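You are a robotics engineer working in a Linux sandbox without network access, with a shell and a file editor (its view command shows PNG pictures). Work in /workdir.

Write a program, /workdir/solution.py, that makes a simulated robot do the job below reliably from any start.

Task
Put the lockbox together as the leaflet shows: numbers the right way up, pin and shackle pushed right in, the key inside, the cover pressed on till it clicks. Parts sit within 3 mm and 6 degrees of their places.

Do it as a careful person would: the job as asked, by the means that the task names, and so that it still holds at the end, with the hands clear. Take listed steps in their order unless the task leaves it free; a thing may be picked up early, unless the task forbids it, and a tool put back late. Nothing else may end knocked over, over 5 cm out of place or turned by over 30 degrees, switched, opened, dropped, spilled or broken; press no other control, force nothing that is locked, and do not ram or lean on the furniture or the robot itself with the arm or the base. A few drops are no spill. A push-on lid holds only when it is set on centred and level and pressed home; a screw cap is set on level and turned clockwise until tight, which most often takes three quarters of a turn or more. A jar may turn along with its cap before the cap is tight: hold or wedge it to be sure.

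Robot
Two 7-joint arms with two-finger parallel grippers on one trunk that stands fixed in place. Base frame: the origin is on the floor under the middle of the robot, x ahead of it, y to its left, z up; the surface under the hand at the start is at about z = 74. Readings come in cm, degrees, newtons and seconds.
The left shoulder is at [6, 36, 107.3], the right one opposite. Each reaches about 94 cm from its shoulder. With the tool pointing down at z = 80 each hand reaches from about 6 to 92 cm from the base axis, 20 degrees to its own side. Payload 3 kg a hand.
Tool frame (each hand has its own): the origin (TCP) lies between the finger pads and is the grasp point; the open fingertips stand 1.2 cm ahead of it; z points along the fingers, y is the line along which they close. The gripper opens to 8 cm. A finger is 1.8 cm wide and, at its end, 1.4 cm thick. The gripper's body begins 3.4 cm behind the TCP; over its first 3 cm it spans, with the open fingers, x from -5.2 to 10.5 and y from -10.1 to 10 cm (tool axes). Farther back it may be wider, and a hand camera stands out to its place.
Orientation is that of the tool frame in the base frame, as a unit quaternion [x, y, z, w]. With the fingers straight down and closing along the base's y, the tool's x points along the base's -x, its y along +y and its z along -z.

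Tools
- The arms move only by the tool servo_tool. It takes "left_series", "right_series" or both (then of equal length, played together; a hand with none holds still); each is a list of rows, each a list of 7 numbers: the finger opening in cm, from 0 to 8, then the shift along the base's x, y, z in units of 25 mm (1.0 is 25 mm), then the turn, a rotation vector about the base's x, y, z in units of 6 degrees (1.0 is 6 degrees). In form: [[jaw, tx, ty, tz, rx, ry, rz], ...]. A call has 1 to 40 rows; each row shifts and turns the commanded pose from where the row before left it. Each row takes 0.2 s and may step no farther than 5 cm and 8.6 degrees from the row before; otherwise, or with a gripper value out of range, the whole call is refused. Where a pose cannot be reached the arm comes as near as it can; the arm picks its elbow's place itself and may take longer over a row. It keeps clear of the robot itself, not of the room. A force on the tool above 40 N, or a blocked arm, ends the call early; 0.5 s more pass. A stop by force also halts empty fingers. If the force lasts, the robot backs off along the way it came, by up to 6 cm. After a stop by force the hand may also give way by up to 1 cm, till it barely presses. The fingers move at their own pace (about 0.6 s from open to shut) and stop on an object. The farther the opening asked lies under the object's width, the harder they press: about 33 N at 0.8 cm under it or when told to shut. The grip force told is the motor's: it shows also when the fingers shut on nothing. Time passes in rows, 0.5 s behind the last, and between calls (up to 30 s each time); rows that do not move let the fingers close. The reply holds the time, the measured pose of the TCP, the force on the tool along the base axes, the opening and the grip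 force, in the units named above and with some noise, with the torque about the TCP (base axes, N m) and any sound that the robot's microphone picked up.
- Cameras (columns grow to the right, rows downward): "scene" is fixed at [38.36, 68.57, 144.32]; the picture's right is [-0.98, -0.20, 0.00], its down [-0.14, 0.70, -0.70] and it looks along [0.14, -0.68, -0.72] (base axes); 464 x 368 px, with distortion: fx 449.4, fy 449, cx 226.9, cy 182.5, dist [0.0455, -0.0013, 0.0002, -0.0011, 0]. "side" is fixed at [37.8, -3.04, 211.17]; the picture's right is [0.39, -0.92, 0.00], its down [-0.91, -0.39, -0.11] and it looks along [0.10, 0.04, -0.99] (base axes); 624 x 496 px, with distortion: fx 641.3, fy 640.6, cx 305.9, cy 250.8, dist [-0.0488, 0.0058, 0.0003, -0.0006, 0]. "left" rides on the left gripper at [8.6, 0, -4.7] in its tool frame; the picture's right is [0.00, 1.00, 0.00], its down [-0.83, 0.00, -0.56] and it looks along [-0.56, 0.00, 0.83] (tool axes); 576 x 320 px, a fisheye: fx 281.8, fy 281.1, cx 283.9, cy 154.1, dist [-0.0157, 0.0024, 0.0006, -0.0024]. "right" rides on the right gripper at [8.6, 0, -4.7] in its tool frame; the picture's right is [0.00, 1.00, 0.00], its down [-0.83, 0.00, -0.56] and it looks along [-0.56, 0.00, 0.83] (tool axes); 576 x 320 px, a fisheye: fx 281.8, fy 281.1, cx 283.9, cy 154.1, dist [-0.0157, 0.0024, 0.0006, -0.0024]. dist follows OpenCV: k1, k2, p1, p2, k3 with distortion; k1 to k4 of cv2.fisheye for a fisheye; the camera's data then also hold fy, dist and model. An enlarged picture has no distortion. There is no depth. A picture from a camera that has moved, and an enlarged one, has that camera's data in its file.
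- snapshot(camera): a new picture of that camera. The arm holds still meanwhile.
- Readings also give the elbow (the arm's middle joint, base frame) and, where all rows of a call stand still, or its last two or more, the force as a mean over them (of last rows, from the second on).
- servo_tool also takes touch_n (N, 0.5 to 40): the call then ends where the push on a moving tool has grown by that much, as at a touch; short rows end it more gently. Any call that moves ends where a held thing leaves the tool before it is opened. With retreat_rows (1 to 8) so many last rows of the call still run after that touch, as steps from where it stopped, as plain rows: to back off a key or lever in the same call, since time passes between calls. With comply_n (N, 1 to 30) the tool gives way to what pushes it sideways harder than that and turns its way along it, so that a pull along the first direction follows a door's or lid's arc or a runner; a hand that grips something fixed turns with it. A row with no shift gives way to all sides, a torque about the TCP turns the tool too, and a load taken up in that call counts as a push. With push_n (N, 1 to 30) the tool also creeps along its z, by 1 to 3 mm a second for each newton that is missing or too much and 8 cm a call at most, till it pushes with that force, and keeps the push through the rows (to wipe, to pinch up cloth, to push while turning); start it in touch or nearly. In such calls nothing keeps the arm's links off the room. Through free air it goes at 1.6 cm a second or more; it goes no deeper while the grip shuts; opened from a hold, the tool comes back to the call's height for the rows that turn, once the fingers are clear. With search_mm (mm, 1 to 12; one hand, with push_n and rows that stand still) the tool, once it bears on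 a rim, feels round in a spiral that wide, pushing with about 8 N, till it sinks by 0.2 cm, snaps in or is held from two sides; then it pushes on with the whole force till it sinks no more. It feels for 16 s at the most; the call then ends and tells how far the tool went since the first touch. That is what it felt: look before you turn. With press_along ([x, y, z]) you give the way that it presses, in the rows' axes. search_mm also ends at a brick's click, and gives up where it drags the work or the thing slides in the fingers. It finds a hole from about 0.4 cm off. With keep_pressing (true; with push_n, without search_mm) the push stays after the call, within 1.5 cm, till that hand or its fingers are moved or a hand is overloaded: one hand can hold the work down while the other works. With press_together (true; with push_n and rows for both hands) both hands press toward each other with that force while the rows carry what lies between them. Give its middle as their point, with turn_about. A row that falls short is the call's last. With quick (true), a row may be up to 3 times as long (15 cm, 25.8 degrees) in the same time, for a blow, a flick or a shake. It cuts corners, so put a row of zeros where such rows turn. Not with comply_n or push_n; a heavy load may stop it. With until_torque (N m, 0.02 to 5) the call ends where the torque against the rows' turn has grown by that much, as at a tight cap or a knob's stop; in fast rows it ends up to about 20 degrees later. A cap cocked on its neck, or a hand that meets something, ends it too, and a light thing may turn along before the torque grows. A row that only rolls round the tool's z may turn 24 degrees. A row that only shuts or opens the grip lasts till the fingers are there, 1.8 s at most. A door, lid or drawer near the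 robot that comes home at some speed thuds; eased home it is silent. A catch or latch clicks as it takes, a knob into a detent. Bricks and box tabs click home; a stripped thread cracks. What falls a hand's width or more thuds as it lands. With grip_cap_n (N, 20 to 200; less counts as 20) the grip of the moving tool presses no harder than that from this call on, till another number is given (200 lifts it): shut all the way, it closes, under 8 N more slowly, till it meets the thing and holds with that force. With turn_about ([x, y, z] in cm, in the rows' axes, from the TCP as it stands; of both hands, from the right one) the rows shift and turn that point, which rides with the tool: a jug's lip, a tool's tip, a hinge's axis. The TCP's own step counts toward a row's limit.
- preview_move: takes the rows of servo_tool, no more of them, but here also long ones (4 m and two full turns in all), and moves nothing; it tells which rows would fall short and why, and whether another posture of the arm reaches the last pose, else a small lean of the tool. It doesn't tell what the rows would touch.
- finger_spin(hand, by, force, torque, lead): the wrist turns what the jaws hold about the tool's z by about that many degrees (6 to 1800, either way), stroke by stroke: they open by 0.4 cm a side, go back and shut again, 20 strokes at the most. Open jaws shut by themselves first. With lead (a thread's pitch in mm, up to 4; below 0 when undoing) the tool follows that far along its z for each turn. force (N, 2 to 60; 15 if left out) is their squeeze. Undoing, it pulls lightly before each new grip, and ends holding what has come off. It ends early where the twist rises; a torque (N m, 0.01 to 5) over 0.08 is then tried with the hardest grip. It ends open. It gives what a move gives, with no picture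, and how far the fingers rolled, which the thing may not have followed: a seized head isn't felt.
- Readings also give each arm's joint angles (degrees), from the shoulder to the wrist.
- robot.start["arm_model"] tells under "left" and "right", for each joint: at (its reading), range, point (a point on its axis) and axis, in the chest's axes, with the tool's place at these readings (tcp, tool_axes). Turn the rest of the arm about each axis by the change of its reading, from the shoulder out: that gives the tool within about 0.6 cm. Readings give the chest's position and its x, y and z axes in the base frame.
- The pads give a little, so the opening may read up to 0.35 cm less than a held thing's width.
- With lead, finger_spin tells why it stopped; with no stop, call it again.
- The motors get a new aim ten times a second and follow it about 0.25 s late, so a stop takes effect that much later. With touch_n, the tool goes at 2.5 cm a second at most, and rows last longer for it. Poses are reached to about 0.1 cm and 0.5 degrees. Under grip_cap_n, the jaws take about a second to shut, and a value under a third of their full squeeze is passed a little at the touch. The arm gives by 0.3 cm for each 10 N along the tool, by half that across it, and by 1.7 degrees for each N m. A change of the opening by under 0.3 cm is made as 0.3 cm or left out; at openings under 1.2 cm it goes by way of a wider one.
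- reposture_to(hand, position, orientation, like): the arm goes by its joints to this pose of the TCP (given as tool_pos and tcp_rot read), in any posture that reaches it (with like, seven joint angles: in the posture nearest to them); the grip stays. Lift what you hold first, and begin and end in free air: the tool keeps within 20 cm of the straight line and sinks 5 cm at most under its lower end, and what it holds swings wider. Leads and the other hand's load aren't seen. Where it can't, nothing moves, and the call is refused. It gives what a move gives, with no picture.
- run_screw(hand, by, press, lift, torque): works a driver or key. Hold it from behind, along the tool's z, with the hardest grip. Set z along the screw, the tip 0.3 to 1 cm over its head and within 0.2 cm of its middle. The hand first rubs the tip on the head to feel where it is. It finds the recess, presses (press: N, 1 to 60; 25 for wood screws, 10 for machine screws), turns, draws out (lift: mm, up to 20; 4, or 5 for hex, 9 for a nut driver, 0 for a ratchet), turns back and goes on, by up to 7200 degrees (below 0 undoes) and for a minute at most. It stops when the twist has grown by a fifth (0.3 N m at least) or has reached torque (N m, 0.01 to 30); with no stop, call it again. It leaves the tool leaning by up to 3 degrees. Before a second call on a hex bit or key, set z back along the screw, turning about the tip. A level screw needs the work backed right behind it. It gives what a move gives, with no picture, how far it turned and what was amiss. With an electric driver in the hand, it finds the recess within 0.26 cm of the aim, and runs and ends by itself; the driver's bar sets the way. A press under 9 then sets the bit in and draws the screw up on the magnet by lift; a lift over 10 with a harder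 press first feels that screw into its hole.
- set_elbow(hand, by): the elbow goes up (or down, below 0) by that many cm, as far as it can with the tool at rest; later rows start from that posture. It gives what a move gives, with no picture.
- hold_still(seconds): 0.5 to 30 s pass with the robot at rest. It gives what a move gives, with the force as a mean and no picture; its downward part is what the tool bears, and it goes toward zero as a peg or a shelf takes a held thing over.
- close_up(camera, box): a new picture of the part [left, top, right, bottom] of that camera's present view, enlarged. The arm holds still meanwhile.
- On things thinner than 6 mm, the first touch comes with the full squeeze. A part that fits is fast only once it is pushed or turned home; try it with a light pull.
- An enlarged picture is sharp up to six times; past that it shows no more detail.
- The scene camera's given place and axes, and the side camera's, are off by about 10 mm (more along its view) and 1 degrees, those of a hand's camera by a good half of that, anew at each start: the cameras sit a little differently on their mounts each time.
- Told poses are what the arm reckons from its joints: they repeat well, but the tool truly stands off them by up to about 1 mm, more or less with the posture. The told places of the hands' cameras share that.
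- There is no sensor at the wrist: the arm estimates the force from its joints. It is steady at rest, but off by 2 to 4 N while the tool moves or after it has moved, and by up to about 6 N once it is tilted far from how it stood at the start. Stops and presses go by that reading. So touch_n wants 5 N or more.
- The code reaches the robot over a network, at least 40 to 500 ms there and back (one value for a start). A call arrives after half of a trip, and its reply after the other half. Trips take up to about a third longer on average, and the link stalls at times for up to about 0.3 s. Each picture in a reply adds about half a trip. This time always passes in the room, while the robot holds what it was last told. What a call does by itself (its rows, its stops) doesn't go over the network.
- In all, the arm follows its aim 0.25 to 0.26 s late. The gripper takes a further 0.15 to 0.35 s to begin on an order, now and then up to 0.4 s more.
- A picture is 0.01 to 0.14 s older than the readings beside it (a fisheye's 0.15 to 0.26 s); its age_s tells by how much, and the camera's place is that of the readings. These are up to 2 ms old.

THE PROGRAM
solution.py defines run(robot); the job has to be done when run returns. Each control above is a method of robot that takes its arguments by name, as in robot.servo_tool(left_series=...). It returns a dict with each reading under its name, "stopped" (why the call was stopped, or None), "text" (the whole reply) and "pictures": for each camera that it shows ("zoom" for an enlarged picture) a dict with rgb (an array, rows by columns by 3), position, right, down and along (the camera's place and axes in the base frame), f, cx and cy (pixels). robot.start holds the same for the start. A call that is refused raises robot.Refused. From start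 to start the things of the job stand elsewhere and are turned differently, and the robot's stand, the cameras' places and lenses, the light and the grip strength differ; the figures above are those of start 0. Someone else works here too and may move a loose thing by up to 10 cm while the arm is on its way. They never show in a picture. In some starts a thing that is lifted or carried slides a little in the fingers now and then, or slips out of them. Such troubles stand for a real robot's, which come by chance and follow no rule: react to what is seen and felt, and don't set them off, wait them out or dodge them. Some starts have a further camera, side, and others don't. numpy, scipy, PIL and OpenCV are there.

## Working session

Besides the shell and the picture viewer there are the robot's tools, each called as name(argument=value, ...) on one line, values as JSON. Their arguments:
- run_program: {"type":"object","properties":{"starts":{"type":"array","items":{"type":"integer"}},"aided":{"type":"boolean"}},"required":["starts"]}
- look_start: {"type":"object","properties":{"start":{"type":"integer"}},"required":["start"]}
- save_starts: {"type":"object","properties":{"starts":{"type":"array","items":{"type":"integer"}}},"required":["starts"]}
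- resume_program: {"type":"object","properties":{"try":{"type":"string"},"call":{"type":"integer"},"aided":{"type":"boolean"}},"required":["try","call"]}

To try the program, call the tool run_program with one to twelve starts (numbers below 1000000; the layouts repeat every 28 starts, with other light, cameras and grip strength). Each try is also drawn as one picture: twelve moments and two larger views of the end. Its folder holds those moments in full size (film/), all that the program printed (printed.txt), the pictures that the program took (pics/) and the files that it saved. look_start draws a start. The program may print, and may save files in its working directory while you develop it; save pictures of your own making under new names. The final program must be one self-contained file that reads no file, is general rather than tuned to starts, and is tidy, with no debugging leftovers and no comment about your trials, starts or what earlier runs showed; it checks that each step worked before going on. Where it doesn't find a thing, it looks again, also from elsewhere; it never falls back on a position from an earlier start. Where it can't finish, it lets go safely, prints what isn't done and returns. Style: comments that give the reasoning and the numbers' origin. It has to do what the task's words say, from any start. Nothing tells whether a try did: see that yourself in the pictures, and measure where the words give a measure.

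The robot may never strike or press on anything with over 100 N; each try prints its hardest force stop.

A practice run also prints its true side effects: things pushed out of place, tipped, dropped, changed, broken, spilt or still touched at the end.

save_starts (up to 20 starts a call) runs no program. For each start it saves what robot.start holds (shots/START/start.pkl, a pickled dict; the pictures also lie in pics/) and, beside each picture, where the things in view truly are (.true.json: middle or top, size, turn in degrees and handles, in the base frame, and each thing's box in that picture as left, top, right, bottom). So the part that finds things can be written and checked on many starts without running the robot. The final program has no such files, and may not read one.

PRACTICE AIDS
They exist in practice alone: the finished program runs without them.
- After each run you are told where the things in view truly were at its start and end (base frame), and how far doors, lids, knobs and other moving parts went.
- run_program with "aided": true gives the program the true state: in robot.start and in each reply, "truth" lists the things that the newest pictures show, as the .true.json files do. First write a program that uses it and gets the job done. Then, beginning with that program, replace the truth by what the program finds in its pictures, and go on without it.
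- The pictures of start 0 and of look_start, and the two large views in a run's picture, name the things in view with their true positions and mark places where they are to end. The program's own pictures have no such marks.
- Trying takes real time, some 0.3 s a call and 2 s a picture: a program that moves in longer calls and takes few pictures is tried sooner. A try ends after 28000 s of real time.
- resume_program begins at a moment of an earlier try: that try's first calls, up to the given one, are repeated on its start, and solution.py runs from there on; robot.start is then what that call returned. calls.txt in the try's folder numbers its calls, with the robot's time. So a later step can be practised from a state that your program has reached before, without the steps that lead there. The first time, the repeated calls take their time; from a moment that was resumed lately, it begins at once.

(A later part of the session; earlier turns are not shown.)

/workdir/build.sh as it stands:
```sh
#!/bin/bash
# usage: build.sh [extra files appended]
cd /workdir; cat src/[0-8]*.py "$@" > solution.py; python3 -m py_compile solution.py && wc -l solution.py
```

```bash
cd /workdir && cat src/80_job.py
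```

```text
# ---------------------------------------------------------------------------
# The job
# ---------------------------------------------------------------------------

TABLE = 74.0  # about; it is felt before anything is measured
TOUCH = 6.0  # N; the force reading alone wanders by up to 4 N
MOST_MOVES = 60  # the job takes about twelve


class Job:
    def __init__(self, robot):
        self.robot, self.arms = robot, [Arm(robot, "left"), Arm(robot, "right")]
        self.table, self.felt = TABLE, False
        self.scene, self.surveys = None, 0
        self.done = []  # steps that were seen to have worked
        self.doubted = []  # rests and poses for which a close look didn't find what an overview had shown
        self.mishaps = []  # arms and their poses at which something went wrong
        self.handled = set()  # parts that have been lifted, and so may have fallen
        self.searches = Counter()  # how often a step's part has been missed
        self.move, self.G = None, None  # what is in a hand, and how
        self.origin = None  # where that can be put back; None while it sticks in the case's wall
        self.parting = None  # the arm that last lost or gave up a part, and where

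    def todo(self):
        return [step for step in STEPS if step not in self.done]

    def planner(self):
        return Planner(self.arms, self.scene, self.todo(), self.mishaps)

    # --- getting about

    def travel(self, arm, goal):
        for other in self.arms:
            if other is not arm or (arm.twist() > 45 and not self.move):
                self.park(other)
        self.cross(arm, goal)

    def park(self, arm):
        if gap(arm.T, arm.standby)[0] > 1:
            try:
                self.cross(arm, arm.standby)
            except NoWay:
                # By its joints the arm swings wide, so it first gets as far from everything as it can.
                arm.move(raised(arm.T, max(0, arm.standby[2, 3] - arm.T[2, 3])))
                arm.move(shift(45 - arm.T[0, 3], 0, 0) @ arm.T)
                arm.unwind()
        if arm.twist() > 25:
            arm.unwind()

    def cross(self, arm, goal):
        """Up, across and down, as low as everything on the way allows."""
        points, carried = np.r_[HAND_POINTS, finger_points(arm.jaw)], []
        if self.move and self.move.arm is arm:
            carried = self.scene.along_with(self.move.thing)
            self.scene.put(self.move.thing, arm.T @ inverse(self.G))
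            points = np.r_[points, *(carry(inverse(arm.T) @ t.T, body_points(t.part, 1.0)) for t in carried)]
        heights = self.scene.heights(carried, 1.0) if self.scene else np.full(MAP_SHAPE, self.table)
        for bends in self.routes(arm, goal, carried):
            # The lowest level clears the case, wherever someone may have pushed it.
            for level in (4.5, 6, 9, 16, 29):
                way = [raised(T, max(0, self.table + level - carry(T, points)[:, 2].min()))
                       for T in (arm.T, *bends, goal)]
                if all(clears(carry(T, points), heights) for a, b in zip(way, way[1:]) for T in arm.path(a, b, 2.0)):
                    if arm.reaches(*way, goal):
                        return arm.go(*way, goal, step=2.0 if carried else 4.0)
                    break
        self.mishaps.append((arm, goal))
        raise NoWay(f"the {arm.name} hand finds no way")

    def routes(self, arm, goal, carried):
        """Lists of poses to go by. A load keeps over bare table where it can: it does no harm there if it falls."""
        if carried:
            poses = [arm.T, *arm.path(arm.T, goal, 1.0)]
            start, end = ((T @ inverse(self.G))[:3, 3] for T in (arm.T, goal))

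            def bends(spots):
                gone = np.cumsum(np.linalg.norm(np.diff([start, *spots, end], axis=0)[:, :2], axis=1))
                turned = [poses[round((len(poses) - 1) * length / gone[-1])] for length in gone[:-1]]
                return [shift(*(spot - (T @ inverse(self.G))[:3, 3])[:2], 0) @ T for spot, T in zip(spots, turned)]

            detours = map(bends, self.scene.detours(carried, start, end))
            yield from itertools.islice((way for way in detours if all(map(arm.comfortable, way))), 0, 12, 3)
        yield []
        # In the middle of its reach an arm has room to turn, away from the leaflet and from the trunk.
        for x in (50, 42):
            yield [shift(x - T[0, 3], 0, 0) @ T for T in (arm.T, goal)]
            yield [shift(x - T[0, 3], 20 * arm.side - T[1, 3], 0) @ T for T in (arm.T, goal)]

    def lower(self, arm, goal, slack, step=0.3):
        """Comes down to a pose, feeling its way, and tells whether it got to within slack of it."""
        arm.move(goal, step=step, touch_n=TOUCH)
        if self.move and arm.width < self.move.grip.width - 0.3:
            raise Trouble(f"the {self.move.thing.part.name} has slipped")
        return arm.T[2, 3] - goal[2, 3] < slack

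    # --- surveying

    def prepare(self):
        for arm in self.arms:
            # The pads need a plain background, and another place gives them another one.
            for place in (arm.standby, shift(8, -12 * arm.side, -4) @ arm.standby):
                if arm.calibration < 0.5:
                    self.travel(arm, place)
                    arm.calibrate()

    def overview(self, arm, x, y, pitch):
        """A wide picture with the camera 38 cm above the table."""
        arm.jaw = 8.0
        T = hand_pose((x, y, 0), 0, pitch)
        self.travel(arm, raised(T, self.table + 38 - (T @ arm.mount)[2, 3]))
        return arm.look_in((124, 0, 444, 300))

    def survey(self):
        """Maps the table, each time from somewhat other places."""
        left, right = self.arms
        aside = (0, 5, -5)[self.surveys % 3]
        self.surveys += 1
        views = [self.overview(left, 36, 28 + aside, 30), self.overview(left, 58, 28 + aside, 15),
                 self.overview(left, 58, aside, 15), self.overview(left, 36, aside, 30)]
        ahead = self.overview(left, 38, 5, -20)
        views += [self.overview(right, 36, aside - 28, 30), self.overview(right, 58, aside - 28, 15)]
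        if self.parting:
            arm, x, y = self.parting
            with contextlib.suppress(NoWay):
                views.append(self.overview(arm, np.clip(x + aside / 2, 36, 70), y + aside, 25))

        def scene():
            leaflet = find_leaflet(ahead, self.table)
            return Scene(views, leaflet.T if leaflet.score > 0.4 else None,
                         find_near_edge(views[3], self.table), self.table)

        before, self.scene = self.scene and self.scene.case, scene()
        if not self.felt:
            self.feel_table(right)
            self.scene = scene()
        self.scene.find([CASE_STANDING], 1, self.doubted)
        case, todo = self.scene.case, self.todo()
        if not case:
            return
        if before and todo == STEPS[-1:] and case.T[:3, 0] @ before.T[:3, 0] < -0.9:
            case.T = case.T @ turn(Z, 180)  # under the cover it looks the same either way round
        for step in self.done:
            self.scene.add(Thing(step.part, None, step.at(case.T)))
        if todo and todo[0].part in self.handled:
            self.review(right, [step for step in todo if step.part is todo[0].part])
        for part, rests in RESTS.items():
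            steps = [step for step in self.todo() if step.part is part]
            # The longer a part is missed, the fainter a likeness is worth a closer look.
            least = LEAST_SCORE * 0.8 ** sum(self.searches[step] for step in steps)
            self.scene.find(rests, len(steps) - len(self.scene.of(part)), self.doubted, least)
            for thing in self.scene.of(part) if part in self.handled - {COVER} else ():
                if thing.rest.lift is not None and self.scene.wood[footprint(*thing.box(), 1.2)].any():
                    self.inspect(self.arms[int(thing.T[1, 3] < 0)], thing)

    def feel_table(self, arm):
        room = self.scene.room(self.scene.heights())
        spots = level_grid(range(36, 60), range(-30, 5), self.table).reshape(-1, 3)
        T = hand_pose(spots[room[cells(spots)].argmax()] + TIP * Z, 0)
        arm.jaw = 2.0
        self.travel(arm, raised(T, 3))
        if arm.move(raised(T, -3), step=0.06, touch_n=TOUCH):
            self.table = arm.T[2, 3] - TIP
        self.felt = True
        arm.go(raised(arm.T, HOVER))

    def around(self, target, first):
        """Brings a hand's camera over a place, then to two of its sides; it yields the arm each time."""
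        heights, sides = self.scene.heights(margin=1.0), []
        for pitch in (28, 8, 8):
            for arm, yaw in itertools.product(sorted(self.arms, key=lambda arm: arm is not first), (0, 90, -90, 180)):
                T = arm.aimed(target[:3, 3], 21, yaw_of(target) + yaw, pitch)
                if (yaw, pitch) not in sides and has_room(arm, T, 8.0, heights):
                    sides.append((yaw, pitch))
                    arm.jaw = 8.0
                    with contextlib.suppress(NoWay):
                        self.travel(arm, T)
                        yield arm
                        break

    def inspect(self, first, thing):
        """Tells whether a thing that may have fallen by a block lies on the table, or on the block, or leans on it."""
        scene, rest = self.scene, thing.table_rest
        place, reach = pose(thing.T[:3, 3]), np.array([1, 1, 0]) * max(thing.part.high) + (2.5, 2.5, 1.5)
        views = [arm.look(corners(place, -reach, reach)) for arm in self.around(place, first)]
        if len(views) > 1:
            found = measure_fallen(thing.part, scene.on_table(thing.T, rest), views, [scene.case.box()])
            self.believe(thing, found)
            level = scene.on_table(found.T, rest)
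            propped = found.T[2, 3] > level[2, 3] + 0.3 or gap(found.T, level)[1] > 8
            thing.T, thing.rest = (found.T, ON_WOOD[thing.part]) if propped else (level, rest)

    def believe(self, thing, found):
        if found.score < lying(thing.part).seen:
            self.doubted.append((thing.rest, thing.T))
            raise Trouble(f"the {thing.part.name} isn't where it was seen")

    def review(self, first, steps):
        """Sees whether the parts of these steps are in their places, and notes those that got only part way."""
        case, scene = self.scene.case, self.scene
        views, places, screens = {step: [] for step in steps}, {}, []
        for arm in self.around(case.T @ pose(Y), first):
            screens, correction = screens + arm.fingers(), np.eye(4)
            if steps[0].part is not COVER:
                # Each view is tied to the case, which takes out the errors of arm and camera.
                seen = measure(CASE, case.T, arm.look(corners(*case.box(), 1.0)), 0.6, 4, arm.fingers())
                self.believe(case, seen)
                correction = case.T @ inverse(seen.T)
            for step in list(views):
                ends = [step.at(case.T, offset) for offset in ((0, 0, 0), step.way) if offset is not None]
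                margin = 2.5 if step.part is COVER else 0.8
                view = arm.look(np.concatenate([corners(T, step.part.low, step.part.high, margin) for T in ends]))
                view.camera = correction @ view.camera
                views[step].append(view)
                places[step], home = find_in_case(step, case.T, views[step], screens)
                if home and (step.part is not COVER or any(arm.clicked for arm in self.arms)):
                    del views[step]
            if not views:
                break
        self.done = [step for step in STEPS if step not in views and step in (*self.done, *steps)]
        scene.things = [thing for thing in scene.things if thing.rest]
        for step in self.done:
            scene.add(Thing(step.part, None, step.at(case.T)))
        for step in views:
            if places.get(step) is not None:
                scene.add(Thing(step.part, ON_CASE[step.part], places[step]))

    # --- measuring

    def locate(self, arm, thing, radius, screens=()):
        """Measures a thing from where the hand is. Someone may have moved it since it was last seen."""
        view, screens = arm.look(corners(*thing.box(), radius + 0.4)), [*arm.fingers(), *screens]
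        if thing.part is COVER:
            found = measure_tilted(COVER, thing.T, [view], screens)
        else:
            loose = thing.rest.lift is None
            found = measure(lying(thing.part), thing.T if loose else self.scene.on_table(thing.T, thing.rest), view,
                            radius, radius * (16 if thing.part is WHEEL else 7),
                            screens + [self.scene.case.box()] * (thing.part is not CASE), LOOSE if loose else FLAT)
        self.believe(thing, found)
        if not thing.read:
            thing.read = True
            found = found if digits_upright(view, found.T) > 0 else Fit(found.T @ turn(Z, 180), found.score)
        self.scene.put(thing, found.T)

    def locate_case(self, arm):
        part = self.move.thing.part
        held = arm.T @ inverse(self.G), part.low, (*part.high[:2], 0.35) if part is COVER else part.high
        self.locate(arm, self.scene.case, 0.75, [held])
        return self.scene.case.T

    def check_hold(self, arm):
        """Measures how the part sits in the fingers; it may have slid between the pads."""
        part, grip = self.move.thing.part, self.move.grip
        if abs(arm.width - grip.width) > 0.3:
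            raise Trouble(f"the {part.name} has slipped")
        view = arm.look(corners(arm.T @ inverse(self.G), part.low, part.high, 1.0))
        found = measure_held(part, arm.T @ inverse(self.G), view, arm.fingers())
        if found.score < part.seen:
            raise Trouble(f"the {part.name} isn't in the fingers as it was taken")
        self.G = inverse(found.T) @ arm.T
        distance, angle = gap(self.G, grip.G)
        ends = corners(np.eye(4), part.low, part.high)
        sunk = abs((carry(inverse(self.G), ends) - carry(inverse(grip.G), ends))[:, 2]).max()
        # The fingertips reach only 0.3 cm beyond the middle of the shackle's rod.
        if distance > 0.9 or angle > 9 or (part is SHACKLE and sunk > 0.3):
            raise Trouble(f"the {part.name} has slid far in the fingers")
        # One camera judges the height of a thin part less well than the table did that it was taken from.
        if part in (PIN, SHACKLE) and sunk < 0.22:
            self.G = grip.G @ inverse(as_pose(as_six(inverse(self.G) @ grip.G) * (1, 1, 0, 0, 0, 1)))

    # --- taking and setting down

    def approach(self, move):
        hover = raised(move.thing.T @ move.grip.G, HOVER)
        move.arm.jaw = move.grip.opening
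        distance, angle = gap(move.arm.T, hover)
        if distance > 1.5 or angle > 10 or abs(move.arm.width - move.arm.jaw) > 0.2 or not move.thing.read:
            self.travel(move.arm, hover)
            self.locate(move.arm, move.thing, 1.05)

    def take(self, move):
        arm, thing, grip = move.arm, move.thing, move.grip
        self.approach(move)
        # A last look with the fingertips just above the part, where the camera errs least.
        arm.go(raised(thing.T @ grip.G, 3.2), step=2.0)
        self.locate(arm, thing, 0.3)
        goal = thing.T @ grip.G
        arm.go(raised(goal, 3.1), step=0.5)
        if not self.lower(arm, goal, 0.25, 0.4):
            self.mishaps.append((arm, goal))
            raise Trouble(f"the fingers were stopped on their way to the {thing.part.name}")
        arm.set_jaw(grip.width - 1 if grip.width > 1.5 else 0)  # 0.8 cm under its width gives the full squeeze
        if abs(arm.width - grip.width) > 0.3:
            self.mishaps.append((arm, goal))
            arm.set_jaw(grip.opening)
            raise Trouble(f"the fingers didn't close on the {thing.part.name} as they should")
        # The pads centre the part, but its height in them is what the hand had reached.
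        self.G = inverse(thing.T) @ raised(goal, arm.T[2, 3] - goal[2, 3])
        self.move, self.origin = move._replace(grip=replace(grip, G=self.G)), thing.T
        self.handled.add(thing.part)
        if thing.rest in (ON_CASE[PIN], ON_CASE[SHACKLE]):
            self.draw_out(arm, next(step for step in STEPS if step.part is thing.part))
        arm.go(raised(arm.T, 2.5), step=0.7)

    def draw_out(self, arm, step):
        """Levels a part that hangs in its hole, and pulls it clear of the wall."""
        C, out = self.scene.case.T, unit(step.way)
        depth = carry(inverse(C), self.origin[:3, 3]) @ out - step.home[:3, 3] @ out
        self.origin = None
        arm.go(step.at(C, depth * out) @ self.G, step=0.3)
        arm.go(step.at(C, step.way + out) @ self.G, step=0.4)
        self.origin = self.scene.on_table(step.at(C, step.way + out), ON_TABLE[step.part])

    def set_down(self, place):
        arm, thing = self.move.arm, self.move.thing
        self.travel(arm, raised(place @ self.G, 5))
        if not self.lower(arm, raised(place @ self.G, -0.3 if thing.part is COVER else -0.05), 0.8):
            self.mishaps.append((arm, place @ self.G))
            raise Trouble(f"something is in the way of the {thing.part.name}")
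        self.scene.put(thing, place)
        self.let_go(self.move.grip.opening)

    def relocate(self, move):
        thing = move.thing
        stood_up = thing.flat
        self.take(move)
        self.set_down(move.place)
        thing.rest, thing.read = ON_TABLE[thing.part], thing.read and not stood_up
        self.scene.put(thing, self.scene.on_table(thing.T, thing.rest))

    def drag(self, move):
        """The pads hold a part better than the table does, so it goes along under them."""
        arm, start = move.arm, move.thing.T @ move.grip.G
        arm.jaw = 0.0
        self.travel(arm, raised(start, 4))
        if not self.lower(arm, raised(start, -0.8), 1.3):
            self.mishaps.append((arm, start))
            raise Trouble(f"the fingers were stopped on their way to the {move.thing.part.name}")
        self.handled.add(move.thing.part)
        arm.move(pose((move.place - move.thing.T)[:3, 3]) @ arm.T, step=0.3, push_n=TOUCH)
        arm.go(raised(arm.T, 4), step=0.6)
        self.survey()

    def let_go(self, opening):
        arm, self.move = self.move.arm, None
        arm.set_jaw(opening)
        arm.go(raised(arm.T, 3.2), step=0.6)

    # --- the steps

    def install(self, step):
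        arm, thing = self.move.arm, self.move.thing
        for off in [np.zeros(3), *(sign * feeler for feeler in step.feelers for sign in (1, -1))]:
            # Part and case are measured from one pose, so that the camera's errors mostly cancel.
            self.travel(arm, step.station(self.scene.case.T, self.G) @ self.G)
            self.check_hold(arm)
            C = self.locate_case(arm) @ pose(off)
            if self.put_in(arm, step, C) if step.way is None else self.push_in(arm, step, C):
                break
        else:
            raise Trouble(f"the {step.name} doesn't go in")
        thing.rest, thing.T = None, step.at(self.scene.case.T)
        self.review(arm, [step])
        if step not in self.done:
            raise Trouble(f"the {step.name} isn't in its place")

    def put_in(self, arm, step, C):
        home, over = step.at(C) @ self.G, step.at(C, step.over) @ self.G
        arm.go(over, step=1.5)
        if step.part is WHEEL:
            # The compartment leaves the fingers no room to open wider.
            placed, opening = self.lower(arm, raised(home, 0.05), 0.3), 3.3
        elif step.part is KEY:
            # The fingers don't fit into the pocket, so the key falls its last 1.4 cm.
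            placed, opening = self.lower(arm, raised(home, 1.45), 0.3), 3.2
        else:
            placed, opening = self.press_on(arm, home), 3.0
        if placed:
            self.let_go(opening)
        else:
            arm.go(over, step=0.6)
        return placed

    def push_in(self, arm, step, C):
        start = step.at(C, step.way) @ self.G
        arm.go(raised(start, 3), step=1.5)
        if not self.lower(arm, start, 0.3, 0.5):
            return False
        arm.go(start, step=0.3)
        origin, self.origin = self.origin, None
        if self.slide_home(arm, step):
            self.let_go(self.move.grip.opening)
            return True
        out = C[:3, :3] @ unit(step.way)
        arm.go(pose(out * ((start - arm.T)[:3, 3] @ out + 0.3)) @ arm.T, step=0.4)
        self.origin = origin
        return False

    def slide_home(self, arm, step):
        """Pushes in strokes. The case slides at about 5 N, too little to feel, so it is watched instead:
        it has to stay put until the part is home, and then go along with it."""
        case = self.scene.case
        out = case.T[:3, :3] @ unit(step.way)

        def depth():
            return (arm.T @ inverse(self.G) - step.at(case.T))[:3, 3] @ out

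        for stroke in (1.7, 2.2, 2.2, 3, 3):
            last = depth() < stroke
            before, stroke = depth(), depth() + 0.4 if last else stroke
            arm.move(pose(-out * stroke) @ arm.T, step=0.2, touch_n=15)
            view = arm.look(corners(*case.box(), 1.0))
            slid = measure_slide(CASE, case.T, view, -out, np.arange(-0.3, stroke + 0.3, 0.05), arm.fingers())
            if slid.score < 0.3:
                return False
            self.scene.put(case, slid.T)
            if last or depth() > before - stroke + 0.5:
                return depth() < 0.35
        return False

    def press_on(self, arm, home):
        """Chamfers under the cover centre it from 1.5 cm above home on, which takes more than a touch. Its catches
        then snap at 18 to 30 N; the robot stops by itself at 40. After each stop the hand eases off."""
        for each in self.arms:
            each.clicked = False
        arm.go(raised(home, 1.8), step=0.5)
        for force in (15, 25, 31, 35):
            arm.move(raised(home, -1.2), step=0.1, touch_n=force)
            if arm.clicked or arm.T[2, 3] - home[2, 3] > 0.75:
                break
        if arm.clicked:
            arm.move(raised(arm.T, 0.1), step=0.1)
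        return arm.clicked

    # --- all of it

    def advance(self):
        """Makes one move toward the next step, and tells whether it is worth going on."""
        step = self.todo()[0]
        if not self.scene.case or not self.scene.of(step.part):
            return self.look_for(step)
        move = self.planner().next_move()
        if not move:
            print(f"there is no way to get at the {step.name}; looking again")
            self.doubted += [(thing.rest, thing.T) for thing in self.scene.of(step.part)]
            return self.look_for(step)
        if move.grip.width and not move.thing.read:
            self.approach(move)
        elif move.place is None:
            self.take(move)
            self.install(step)
        elif move.grip.width:
            self.relocate(move)
        else:
            self.drag(move)
        return True

    def look_for(self, step):
        """Looks again, from elsewhere and with the things moved aside that a part may lean on or lie under."""
        hiders = [None, *((CASE, COVER) if step.part in self.handled else (COVER, CASE)), None, None]
        self.searches[step] += 1
        if self.searches[step] > len(hiders):
            print(f"the {step.name if self.scene.case else 'case'} is nowhere that a hand could take it")
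            return False
        for thing in self.scene.of(hiders[self.searches[step] - 1]) if self.scene.case else ():
            move = self.planner().aside(thing)
            if move:
                self.relocate(move)
        self.survey()
        return True

    def holding(self):
        arm = self.move.arm
        return arm.width > arm.jaw + 0.2 and not arm.lost()

    def withdraw(self):
        """Puts back what is still held, or else down where it is, and lifts the hands clear."""
        if self.move and self.origin is not None and self.holding():
            with contextlib.suppress(Trouble):
                self.set_down(self.origin)
        if self.move:
            arm, grip, aloft = self.move.arm, self.move.grip, self.origin is not None and self.holding()
            self.move, self.parting = None, (arm, *arm.T[:2, 3])
            if aloft and abs(arm.force[2]) < TOUCH:
                arm.move(raised(arm.T, self.table - arm.T[2, 3]), step=0.3, touch_n=TOUCH)
            arm.set_jaw(min(grip.opening, grip.width + 0.35))
        for arm in self.arms:
            if arm.T[2, 3] < self.table + 10:
                arm.move(raised(arm.T, self.table + 10 - arm.T[2, 3]), step=0.8)

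    def work(self):
        surveyed = False
        for _ in range(MOST_MOVES):
            try:
                if not surveyed:
                    self.withdraw()
                    self.prepare()
                    self.survey()
                    surveyed = True
                if not (self.todo() and self.advance()):
                    break
            except (Trouble, self.robot.Refused) as trouble:
                print(f"{trouble}; looking again")
                surveyed = False
        for finish in (self.withdraw, *(functools.partial(self.park, arm) for arm in self.arms)):
            with contextlib.suppress(Trouble, self.robot.Refused):
                finish()


def run(robot):
    job = Job(robot)
    job.work()
    print("not done: " + ", ".join(step.name for step in job.todo()) if job.todo() else "the lockbox is together")
```

```bash
cd /workdir && ./build.sh dbg.py && cat show.sh && cat ed.py
```

```text
2165 solution.py
#!/bin/bash
# show.sh run [from to]
awk -F'[][]' -v a=${2:-0} -v b=${3:-99999} '$2>=a && $2<=b' runs/$1/dbg.txt | grep -v "${X:-measure \|lowered\|digits\|taken\|force on the tool changed\|slide [01]\|REVIEW}" | sed 's/; the commanded pose.*//; s/; another posture.*/ (other posture)/; s/(1 is at the shoulder)//; s/hand would fall short: row[^(]*//' | cut -c1-${W:-150}
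def sub(f,a,b):
    f=f if '/' in f or f.endswith('.py') else __import__('glob').glob('/workdir/src/%s*.py'%f)[0]
    s=open(f).read();assert s.count(a)==1,(f,s.count(a),a);open(f,'w').write(s.replace(a,b))
def span(f,a,b,new):
    f=f if '/' in f or f.endswith('.py') else __import__('glob').glob('/workdir/src/%s*.py'%f)[0]
    s=open(f).read();assert s.count(a)==1,(f,s.count(a),a);i=s.index(a);j=len(s) if b is None else s.index(b,i);open(f,'w').write(s[:i]+new+s[j:])
```

run_program(starts=[11,12,14,15,16,17,18,19,20,21,22,23])

```text
start 11: the program ran to its end; ended at 1138 s after 642 calls; force stops 0; side effects: none; picture: runs/042_start11/film.png
truly, at the start (base frame, cm): lockbox case middle [58.7, 9.5, 75.9], turned -26.0 degrees; number wheel middle [68.9, 3.6, 75.5], turned 136.0 degrees; number wheel middle [73.8, 5.8, 75.5], turned 117.0 degrees; number wheel middle [78.7, -22.6, 75.5], turned 48.0 degrees; axle pin middle [46.8, -5.2, 74.5], turned -74.0 degrees; steel shackle middle [75.6, -11.3, 76.2], turned -96.0 degrees; door key middle [60.4, 24.2, 74.5], turned 171.0 degrees; lockbox cover middle [78.3, 31.1, 76.2], turned -45.0 degrees; shackle block middle [74.2, -11.2, 74.9], turned -96.0 degrees; wheel holder middle [61.0, -10.0, 74.8], turned -90.0 degrees; leaflet middle [98.8, 2.6, 87.3], turned -90.0 degrees
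truly, at the end (base frame, cm): lockbox case middle [37.7, 1.9, 75.9], turned -26.0 degrees; number wheel middle [39.3, 1.3, 76.8], turned -26.0 degrees; number wheel middle [37.7, 2.1, 76.8], turned -26.0 degrees; number wheel middle [36.1, 2.8, 76.8], turned -26.0 degrees; axle pin middle [38.5, 1.7, 76.9], turned -26.0 degrees; steel shackle middle [41.4, 9.4, 76.0], turned -26.0 degrees; door key middle [35.4, -2.7, 76.5], turned -27.0 degrees; lockbox cover middle [37.7, 1.9, 77.9], turned -26.0 degrees
the left hand has lost what it held; looking again
the left hand has lost what it held; looking again
the left hand has lost what it held; looking again
the lockbox is together

start 12: the program ran to its end; ended at 1228 s after 765 calls; force stops 0; side effects: none; picture: runs/042_start12/film.png
truly, at the start (base frame, cm): lockbox case middle [69.7, 14.8, 75.9], turned -4.0 degrees; number wheel middle [82.4, 25.5, 75.5], turned 152.0 degrees; number wheel middle [83.3, 17.7, 75.5], turned 180.0 degrees; number wheel middle [52.3, 13.9, 75.5], turned -4.0 degrees; axle pin middle [56.6, -15.1, 74.5], turned -112.0 degrees; steel shackle middle [79.2, -7.9, 76.2], turned -61.0 degrees; door key middle [50.8, 32.9, 74.5], turned 176.0 degrees; lockbox cover middle [64.1, 33.3, 75.9], turned 50.0 degrees; cover rest block middle [72.0, 39.0, 75.2], turned -90.0 degrees; wheel holder middle [66.0, -5.0, 74.8], turned -90.0 degrees
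truly, at the end (base frame, cm): lockbox case middle [43.7, 0.4, 75.9], turned -132.0 degrees; number wheel middle [42.6, -1.1, 76.9], turned -132.0 degrees; number wheel middle [43.9, 0.3, 76.8], turned -132.0 degrees; number wheel middle [45.1, 1.6, 76.9], turned -132.0 degrees; axle pin middle [43.3, -0.3, 76.9], turned -132.0 degrees; steel shackle middle [49.9, -5.3, 76.0], turned -132.0 degrees; door key middle [40.0, 3.8, 76.5], turned -131.0 degrees; lockbox cover middle [43.7, 0.4, 77.9], turned -132.0 degrees
the case isn't where it was seen; looking again
the left hand has lost what it held; looking again
the left hand has lost what it held; looking again
the left hand has lost what it held; looking again
the lockbox is together

start 14: the program ran to its end; ended at 946 s after 644 calls; force stops 0; side effects: none; picture: runs/042_start14/film.png
truly, at the start (base frame, cm): lockbox case middle [71.4, 4.9, 75.9], turned -110.0 degrees; number wheel middle [85.4, 8.1, 75.5], turned 78.0 degrees; number wheel middle [55.1, 7.1, 75.5], turned -100.0 degrees; number wheel middle [78.4, -27.1, 75.5], turned 180.0 degrees; axle pin middle [57.5, -19.7, 74.5], turned -125.0 degrees; steel shackle middle [84.7, -13.0, 76.2], turned -97.0 degrees; door key middle [67.3, 19.8, 74.5], turned -35.0 degrees; lockbox cover middle [81.0, 26.0, 76.4], turned -125.0 degrees; wheel holder middle [71.0, -15.0, 74.8], turned -90.0 degrees; shackle block middle [83.4, -12.9, 74.9], turned -97.0 degrees; cover rest block middle [84.0, 20.0, 75.2], turned -108.0 degrees
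truly, at the end (base frame, cm): lockbox case middle [44.0, 0.4, 75.9], turned -155.0 degrees; number wheel middle [42.5, -0.5, 76.8], turned -155.0 degrees; number wheel middle [45.7, 1.0, 76.8], turned -155.0 degrees; number wheel middle [44.1, 0.2, 76.8], turned -155.0 degrees; axle pin middle [43.3, -0.2, 76.9], turned -155.0 degrees; steel shackle middle [47.5, -7.3, 76.0], turned -155.0 degrees; door key middle [41.8, 5.1, 76.5], turned -155.0 degrees; lockbox cover middle [44.0, 0.4, 77.9], turned -155.0 degrees
the wheel 2 doesn't go in; looking again
the shackle isn't where it was seen; looking again
the lockbox is together

start 15: the simulator could not run this start; take another

start 16: the simulator could not run this start; take another

start 17: the program ran to its end; ended at 755 s after 394 calls; force stops 0; side effects: none; picture: runs/042_start17/film.png
truly, at the start (base frame, cm): lockbox case middle [55.7, 7.9, 75.9], turned -32.0 degrees; number wheel middle [74.4, 19.6, 75.5], turned -84.0 degrees; number wheel middle [76.8, -18.9, 75.5], turned -24.0 degrees; number wheel middle [58.4, -28.6, 75.5], turned -159.0 degrees; axle pin middle [31.4, -19.5, 74.5], turned 37.0 degrees; steel shackle middle [70.6, -7.5, 76.2], turned -110.0 degrees; door key middle [43.9, 16.0, 74.5], turned 110.0 degrees; lockbox cover middle [57.7, 37.5, 76.1], turned 178.0 degrees; cover rest block middle [53.6, 31.7, 75.2], turned -96.0 degrees; wheel holder middle [56.0, -15.0, 74.8], turned -90.0 degrees; shackle block middle [69.3, -7.1, 74.9], turned -110.0 degrees; leaflet middle [91.8, 16.6, 87.3], turned -82.0 degrees
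truly, at the end (base frame, cm): lockbox case middle [44.4, -0.1, 75.9], turned 104.0 degrees; number wheel middle [43.7, 1.5, 76.8], turned 104.0 degrees; number wheel middle [44.2, -0.2, 76.8], turned 104.0 degrees; number wheel middle [44.6, -2.0, 76.8], turned 104.0 degrees; axle pin middle [43.9, 0.6, 76.9], turned 104.0 degrees; steel shackle middle [36.2, -2.3, 76.0], turned 104.0 degrees; door key middle [49.3, 1.1, 76.5], turned 104.0 degrees; lockbox cover middle [44.4, -0.1, 77.9], turned 104.0 degrees; cover rest block middle [53.6, 31.7, 75.2], turned -96.0 degrees
the lockbox is together

start 18: the simulator could not run this start; take another

start 19: the simulator could not run this start; take another

start 20: the simulator could not run this start; take another

start 21: the program ran to its end; ended at 724 s after 439 calls; force stops 0; side effects: none; picture: runs/042_start21/film.png
truly, at the start (base frame, cm): lockbox case middle [60.6, -7.0, 75.9], turned 103.0 degrees; number wheel middle [76.3, 7.0, 75.5], turned -135.0 degrees; number wheel middle [74.0, -3.6, 75.5], turned -120.0 degrees; number wheel middle [50.2, -21.9, 75.5], turned 152.0 degrees; axle pin middle [64.4, -32.8, 75.5], turned -86.0 degrees; steel shackle middle [83.4, -14.7, 76.2], turned -57.0 degrees; door key middle [66.4, 5.1, 74.5], turned -31.0 degrees; lockbox cover middle [75.5, 29.2, 75.2], turned 85.0 degrees; cover rest block middle [72.0, 19.0, 75.2], turned -90.0 degrees; wheel holder middle [66.9, -28.5, 74.8], turned -86.0 degrees; shackle block middle [82.3, -15.5, 74.9], turned -57.0 degrees; leaflet middle [103.1, 2.2, 87.3], turned -98.0 degrees
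truly, at the end (base frame, cm): lockbox case middle [61.2, -8.4, 75.9], turned 104.0 degrees; number wheel middle [60.6, -6.6, 76.8], turned 104.0 degrees; number wheel middle [48.1, 8.2, 74.6], turned 87.0 degrees; number wheel middle [61.4, -10.1, 76.9], turned 104.0 degrees; axle pin middle [60.8, -7.5, 76.9], turned 103.0 degrees; steel shackle middle [53.0, -10.4, 76.0], turned 104.0 degrees; door key middle [66.2, -7.1, 76.5], turned 103.0 degrees; lockbox cover middle [61.2, -8.4, 77.9], turned 103.0 degrees
the lockbox is together

start 22: the simulator could not run this start; take another

start 23: the simulator could not run this start; take another
```

```bash
cd /workdir && X=zzzz W=200 ./show.sh 042_start21 0 250 | head -150
```

```text
[12] 11s cal left 1.00 [-0.12 -0.49 -0.15  0.24  0.56 -0.  ]
[22] 17s cal right 0.98 [-0.33 -0.37  0.34  0.15  0.13  0.47]
[56] 59s    stop stopped in row 12 (right hand): the force on the tool changed by as much as was asked; the []
[59] 65s table 74.010 [-0.7  1.6  0.5]
[59] 65s SURVEY case(60.6 -7.1 102) cover(75.6 29.1 85) key(66.6 4.9 -30) pin(64.5 -32.9 -86) shackle(83.6 -14.7 -56) wheel(73.9 -3.8 64) wheel(50.3 -22.0 152) wheel(76.4 6.8 39)
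[59] 65s PLAN wheel 1 : wheel at [ 50.3 -22. ] 152, right arm, cost 0.3 (grip 0 lean 0) 
[64] 82s   measure wheel 1.00 [ 0.14  0.06  0.01 -1.59]
[64] 82s   digits 0.66
[64] 82s PLAN wheel 1 : wheel at [ 50.1 -21.9] 151, right arm, cost 0.3 (grip 0 lean 0) 
[69] 91s   measure wheel 0.97 [-0.08  0.01  0.    0.1 ]
[73] 95s   measure wheel 1.00 [ 0.   -0.01  0.    0.3 ]
[77] 100s   lowered [-0.   -0.   -0.01] [0.5 0.2 1.1] rows left None
[79] 103s   taken, width 2.96
[84] 110s   held wheel 0.85 [-0.03 -0.   -0.01  0.    0.38  0.03]
[85] 110s   measure case 0.98 [ 0.01 -0.02  0.03  0.03]
[87] 116s   lowered [ 0.06  0.06 -0.02] [ 2.1  0.3 -0.4] rows left None
[93] 122s   measure case 1.00 [ 0.   -0.04  0.    0.13]
[94] 122s   digits 0.85
[94] 122s   review wheel 1 True 
[94] 122s REVIEW done: 1
[94] 122s PLAN wheel 2 : wheel at [73.9 -3.8] 64, right arm, cost 0.6 (grip 0 lean 0) 
[99] 128s   measure wheel 0.97 [ 0.09 -0.08 -0.   -4.35]
[99] 128s   digits -0.66
[99] 128s PLAN wheel 2 : wheel at [74.  -3.7] -120, right arm, cost 0.6 (grip 0 lean 0) 
[103] 131s   measure wheel 0.97 [-0.07 -0.05  0.01  0.23]
[107] 136s   lowered [-0.02 -0.    0.07] [ 1.2 -0.8 -0.4] rows left None
[111] 141s   taken, width 2.96
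[116] 148s   held wheel 0.83 [ 0.03 -0.   -0.01  0.    0.18  0.03]
[117] 148s   measure case 0.98 [ 0.07  0.02  0.01 -0.02]
[121] 156s   lowered [-0.01 -0.01 -0.03] [ 0.3  0.5 -0.3] rows left None
[127] 167s   measure case 1.00 [-0.11 -0.01  0.04  0.04]
[128] 167s   digits 0.79
[128] 167s   digits 0.83
[128] 167s   digits -0.22
[128] 167s   review wheel 2 True 
[128] 167s REVIEW done: 2
[128] 167s PLAN wheel 3 : wheel at [76.4  6.8] 39, left arm, cost 0.8 (grip 0 lean 0) 
[134] 178s   measure wheel 1.00 [-0.01  0.23 -0.01  5.87]
[134] 178s   digits -0.80
[134] 178s PLAN wheel 3 : wheel at [76.3  7. ] -134, left arm, cost 0.8 (grip 0 lean 0) 
[138] 186s   measure wheel 1.00 [-0.05 -0.   -0.02 -0.03]
[142] 191s   measure wheel 0.96 [ 0.03  0.03  0.   -0.07]
[146] 198s   lowered [-0.07 -0.13 -0.01] [0.4 0.4 1.1] rows left None
[150] 204s   taken, width 2.96
[156] 271s   held wheel 0.87 [0.61 0.   0.05 0.   0.17 0.05]
[157] 271s   measure case 1.00 [ 0.    0.02 -0.    0.21]
[161] 276s    stop stopped in row 12 (left hand): the force on the tool changed by as much as was asked; the  []
[161] 279s   lowered [-0.01  0.02  0.73] [0.4 0.4 1. ] rows left None
[169] 295s   held wheel 0.88 [ 0.   -0.   -0.    0.   -0.17  0.06]
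[170] 295s   measure case 1.00 [-0.04  0.01 -0.01 -0.08]
[174] 300s    stop stopped in row 11 (left hand): the force on the tool changed by as much as was asked; the  []
[174] 303s   lowered [-0.06  0.07  1.02] [ 0.9 -0.5  0.6] rows left None
[181] 318s   held wheel 0.88 [ 0.   -0.   -0.    0.   -0.   -0.01]
[182] 318s   measure case 1.00 [ 0.02  0.   -0.01 -0.01]
[186] 327s   lowered [ 0.07  0.13 -0.01] [-1.2  3.2  2.6] rows left None
[195] 340s   measure case 1.00 [-0.    0.03 -0.01 -0.04]
[196] 340s   digits 0.80
[196] 340s   digits 0.75
[196] 340s   digits -0.21
[196] 340s   review wheel 3 True 
[196] 340s REVIEW done: 3
[196] 340s PLAN pin : pin at [ 64.5 -32.9] -86, right arm, cost 0.3 (grip 0 lean 3) 
[201] 352s   unwound left [-9.3, -49.0, -10.7, 164.6, -9.3, 64.1, -12.6]
[206] 358s   measure pin 0.59 [-0.16 -0.02 -0.    0.27]
[208] 360s   measure pin 0.54 [ 0.07  0.   -0.   -0.01]
[212] 367s   lowered [-0.01  0.01  0.05] [-1.   0.4  1.1] rows left None
[215] 371s   taken, width 1.18
[220] 382s   held pin 0.95 [ 0.02 -0.    0.04  0.   -0.73 -0.27]
[221] 382s   measure case 0.98 [-0.07 -0.05  0.09 -0.09]
[225] 390s   lowered [ 0.05  0.03 -0.  ] [-0.3  0.2 -0.1] rows left None
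[228] 394s   slide 0.57 0.20
[230] 397s   slide 1.00 1.05
[230] 397s   slide_home False [ 5.51  0.06  0.05 -0.16  0.06  0.11] [ 2.7  0.6 -0.5]
[237] 407s   held pin 0.97 [ 0.01 -0.    0.01 -0.    0.19  0.29]
[238] 407s   measure case 1.00 [0.   0.04 0.04 0.31]
[242] 414s   lowered [ 0.04  0.03 -0.08] [ 0.3  0.  -0.4] rows left None
[245] 418s   slide 0.83 0.00
[247] 422s   slide 1.00 0.00
[249] 425s   slide 1.00 0.00
```

```bash
cd /workdir && ls runs/042_start21 | head -80; python3 - <<'E'
import cv2,numpy as np,glob
d='runs/042_start21/'
fs=[glob.glob(d+'n%03d_*'%n)[0] for n in (94,128,157,170,182,195,196,221)]
ims=[cv2.resize(cv2.imread(f),(480,400)) for f in fs]
cv2.imwrite('v/a.png',np.vstack([np.hstack(ims[:4]),np.hstack(ims[4:])]))
E
```

```text
calls.txt
dbg.txt
film
film.png
joints.pkl
log.pkl
map059.png
n064_wheel.jpg
n069_wheel.jpg
n073_wheel.jpg
n084_held.jpg
n085_case.jpg
n093_case.jpg
n094_review.jpg
n099_wheel.jpg
n103_wheel.jpg
n116_held.jpg
n117_case.jpg
n127_case.jpg
n128_review.jpg
n134_wheel.jpg
n138_wheel.jpg
n142_wheel.jpg
n156_held.jpg
n157_case.jpg
n169_held.jpg
n170_case.jpg
n181_held.jpg
n182_case.jpg
n195_case.jpg
n196_review.jpg
n206_pin.jpg
n208_pin.jpg
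n220_held.jpg
n221_case.jpg
n228_slide.jpg
n230_slide.jpg
n237_held.jpg
n238_case.jpg
n245_slide.jpg
n247_slide.jpg
n249_slide.jpg
n251_slide.jpg
n259_case.jpg
n260_review.jpg
n264_shackle.jpg
n268_shackle.jpg
n290_shackle.jpg
n294_shackle.jpg
n304_held.jpg
n305_case.jpg
n314_slide.jpg
n316_slide.jpg
n318_slide.jpg
n326_case.jpg
n327_review.jpg
n332_key.jpg
n335_key.jpg
n346_held.jpg
n347_case.jpg
n360_case.jpg
n361_key.jpg
n361_review.jpg
n371_cover.jpg
n375_cover.jpg
n399_cover.jpg
n403_cover.jpg
n416_held.jpg
n417_case.jpg
n435_cover.jpg
n435_review.jpg
pics
printed.txt
solution.py
```

View /workdir/v/a.png

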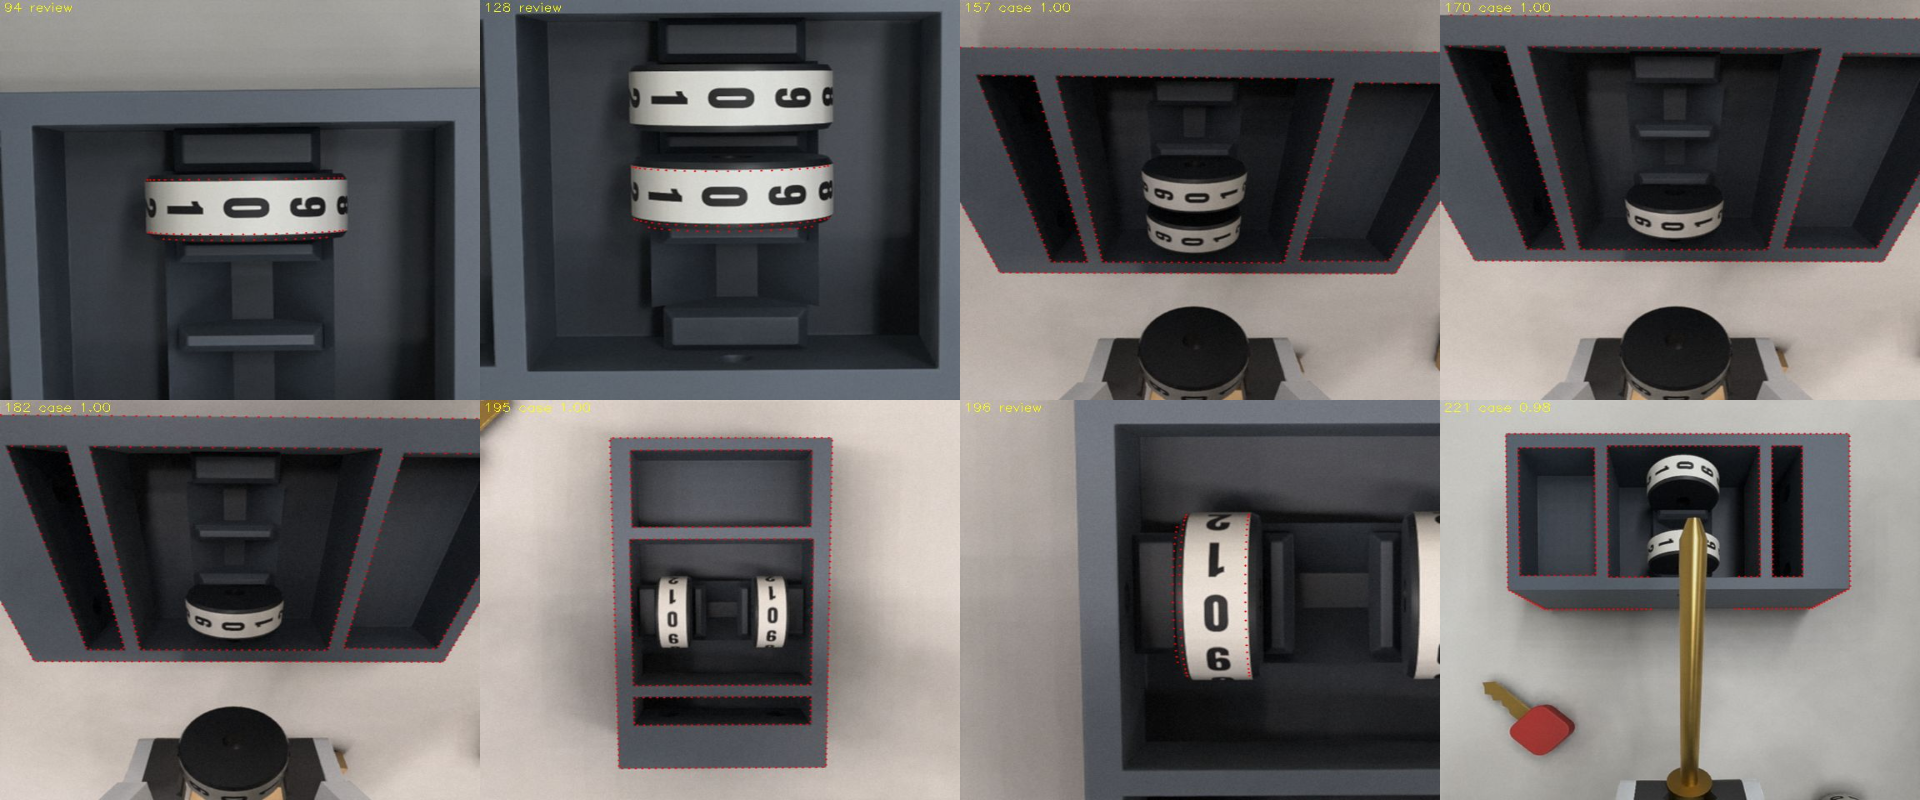

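```bash
cd /workdir && X="measure \|digits\|taken\|slide [01]\|REVIEW" W=150 ./show.sh 042_start14 100 420 | head -90; grep -h "held wheel" runs/0[34]*/dbg.txt | sed 's/.*\[ *//; s/\]//' | awk '{x=$1<0?-$1:$1; b=int(x*10); c[b]++} END{for(i=0;i<12;i++) print i/10, c[i]}'
```

```text
[105] 173s   lowered [0.03 0.   0.12] [0.5 2.  1.3] rows left None
[112] 185s   held wheel 0.85 [ 0.   -0.   -0.06  0.   -0.08 -0.04]
[117] 193s   lowered [ 0.03  0.08 -0.02] [ 0.8 -1.1  0.1] rows left None
[127] 203s   review wheel 1 True 
[127] 203s PLAN wheel 2 : wheel at [ 78.2 -27. ] 1, right arm, cost 0.4 (grip 0 lean 0) 
[135] 217s PLAN wheel 2 : wheel at [ 78.4 -27.1] 179, right arm, cost 0.4 (grip 0 lean 0) 
[148] 235s   lowered [-0.01  0.04 -0.04] [-0.3  1.4 -0.4] rows left None
[157] 249s   held wheel 0.85 [ 0.07  0.01 -0.04 -0.    0.01 -0.43]
[162] 253s    stop stopped in row 12 (right hand): the force on the tool changed by as much as was asked; the []
[162] 256s   lowered [ 0.09 -0.04  0.76] [ 0.1 -0.7 -1.7] rows left None
[170] 264s   held wheel 0.85 [ 0.01  0.   -0.01  0.   -0.21 -0.12]
[174] 267s    stop stopped in row 14 (right hand): the force on the tool changed by as much as was asked; the []
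[174] 270s   lowered [0.17 0.03 0.49] [-0.9  0.  -0.4] rows left None
[182] 278s   held wheel 0.85 [-0.    0.    0.    0.   -0.02  0.03]
[187] 283s    stop stopped in row 12 (right hand): the force on the tool changed by as much as was asked; the []
[187] 286s   lowered [-0.1   0.01  0.95] [-1.7  0.5 -1.8] rows left None
[189] 288s !! the wheel 2 doesn't go in; looking again
[195] 307s   lowered [-0.05  0.02  0.1 ] [-0.1  0.8  1.4] rows left None
[252] 378s   review wheel 2 False 
[253] 378s   review wheel 3 False 
[263] 397s   review wheel 2 False 
[264] 397s   review wheel 3 False 
[270] 403s   review wheel 2 False 
[271] 403s   review wheel 3 False 
[271] 403s SURVEY case(43.9 0.0 -154) cover(80.9 26.1 -124) key(67.2 19.8 -35) pin(57.4 -19.8 -125) shackle(84.8 -13.2 -97) wheel(85.1 8.1 79) wheel(7
[271] 403s PLAN wheel 2 : wheel at [ 78.1 -27.5] 2, right arm, cost 0.4 (grip 0 lean 0) 
[276] 419s PLAN wheel 2 : wheel at [ 78.3 -27.3] 179, right arm, cost 0.4 (grip 0 lean 0) 
[289] 436s   lowered [ 0.09  0.05 -0.06] [-0.9  1.1 -1.3] rows left None
[296] 448s   held wheel 0.85 [-0.02  0.01 -0.03 -0.   -0.24 -0.05]
[301] 456s   lowered [ 0.05 -0.01 -0.08] [0.4 0.1 0.1] rows left None
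[311] 466s   review wheel 2 True 
[311] 466s PLAN wheel 3 : wheel at [85.1  8.1] 79, left arm, cost 3.8 (grip 3 lean 24) -> [52.  6.] 124
[320] 486s PLAN wheel 3 : wheel at [85.3  8. ] 78, left arm, cost 3.8 (grip 3 lean 23) -> [52.  6.] 123
[328] 495s   lowered [ 0.03 -0.   -0.01] [ 0.6 -1.5 -0.1] rows left None
[335] 505s    stop stopped in row 18 (left hand): the force on the tool changed by as much as was asked; the  []
[335] 510s   lowered [-0.01 -0.04  0.04] [1.7 1.  1.8] rows left None
[339] 515s PLAN wheel 3 : wheel at [52.  6.] 123, left arm, cost 0.1 (grip 0 lean 0) 
[349] 528s   lowered [0.05 0.08 0.07] [-0.1  0.1  1.1] rows left None
[356] 536s   held wheel 0.82 [-0.01 -0.    0.03  0.   -0.04  0.04]
[361] 544s   lowered [0.03 0.   0.06] [ 1.6  0.  -0.7] rows left None
[367] 559s   unwound left [-9.2, -48.7, -11.1, 164.5, -9.2, 64.2, -12.6]
[373] 567s   review wheel 3 True 
[373] 567s PLAN pin : pin at [ 57.4 -19.8] -125, left arm, cost 0.5 (grip 0 lean 0) 
[383] 579s   lowered [ 0.02  0.06 -0.01] [-0.2 -1.4  0.8] rows left None
[391] 591s   held pin 0.96 [-0.04 -0.   -0.01  0.    0.83 -0.07]
[396] 598s   lowered [-0.1   0.05 -0.07] [0.4 0.2 0.7] rows left None
[405] 612s   slide_home True [-0.11  0.1   0.04  0.05  0.08  0.02] [-3.7 -2.9  0.7]
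[415] 623s   review pin True [-0.05 -0.    0.07 -0.    1.27 -0.  ]
[415] 623s PLAN shackle : shackle at [ 84.8 -13.2] -97, right arm, cost 3.2 (grip 2 lean 23) -> [58. -8.] 22
0 64
0.1 13
0.2 1
0.3 
0.4 
0.5 
0.6 1
0.7 
0.8 
0.9 
1 
1.1 
```

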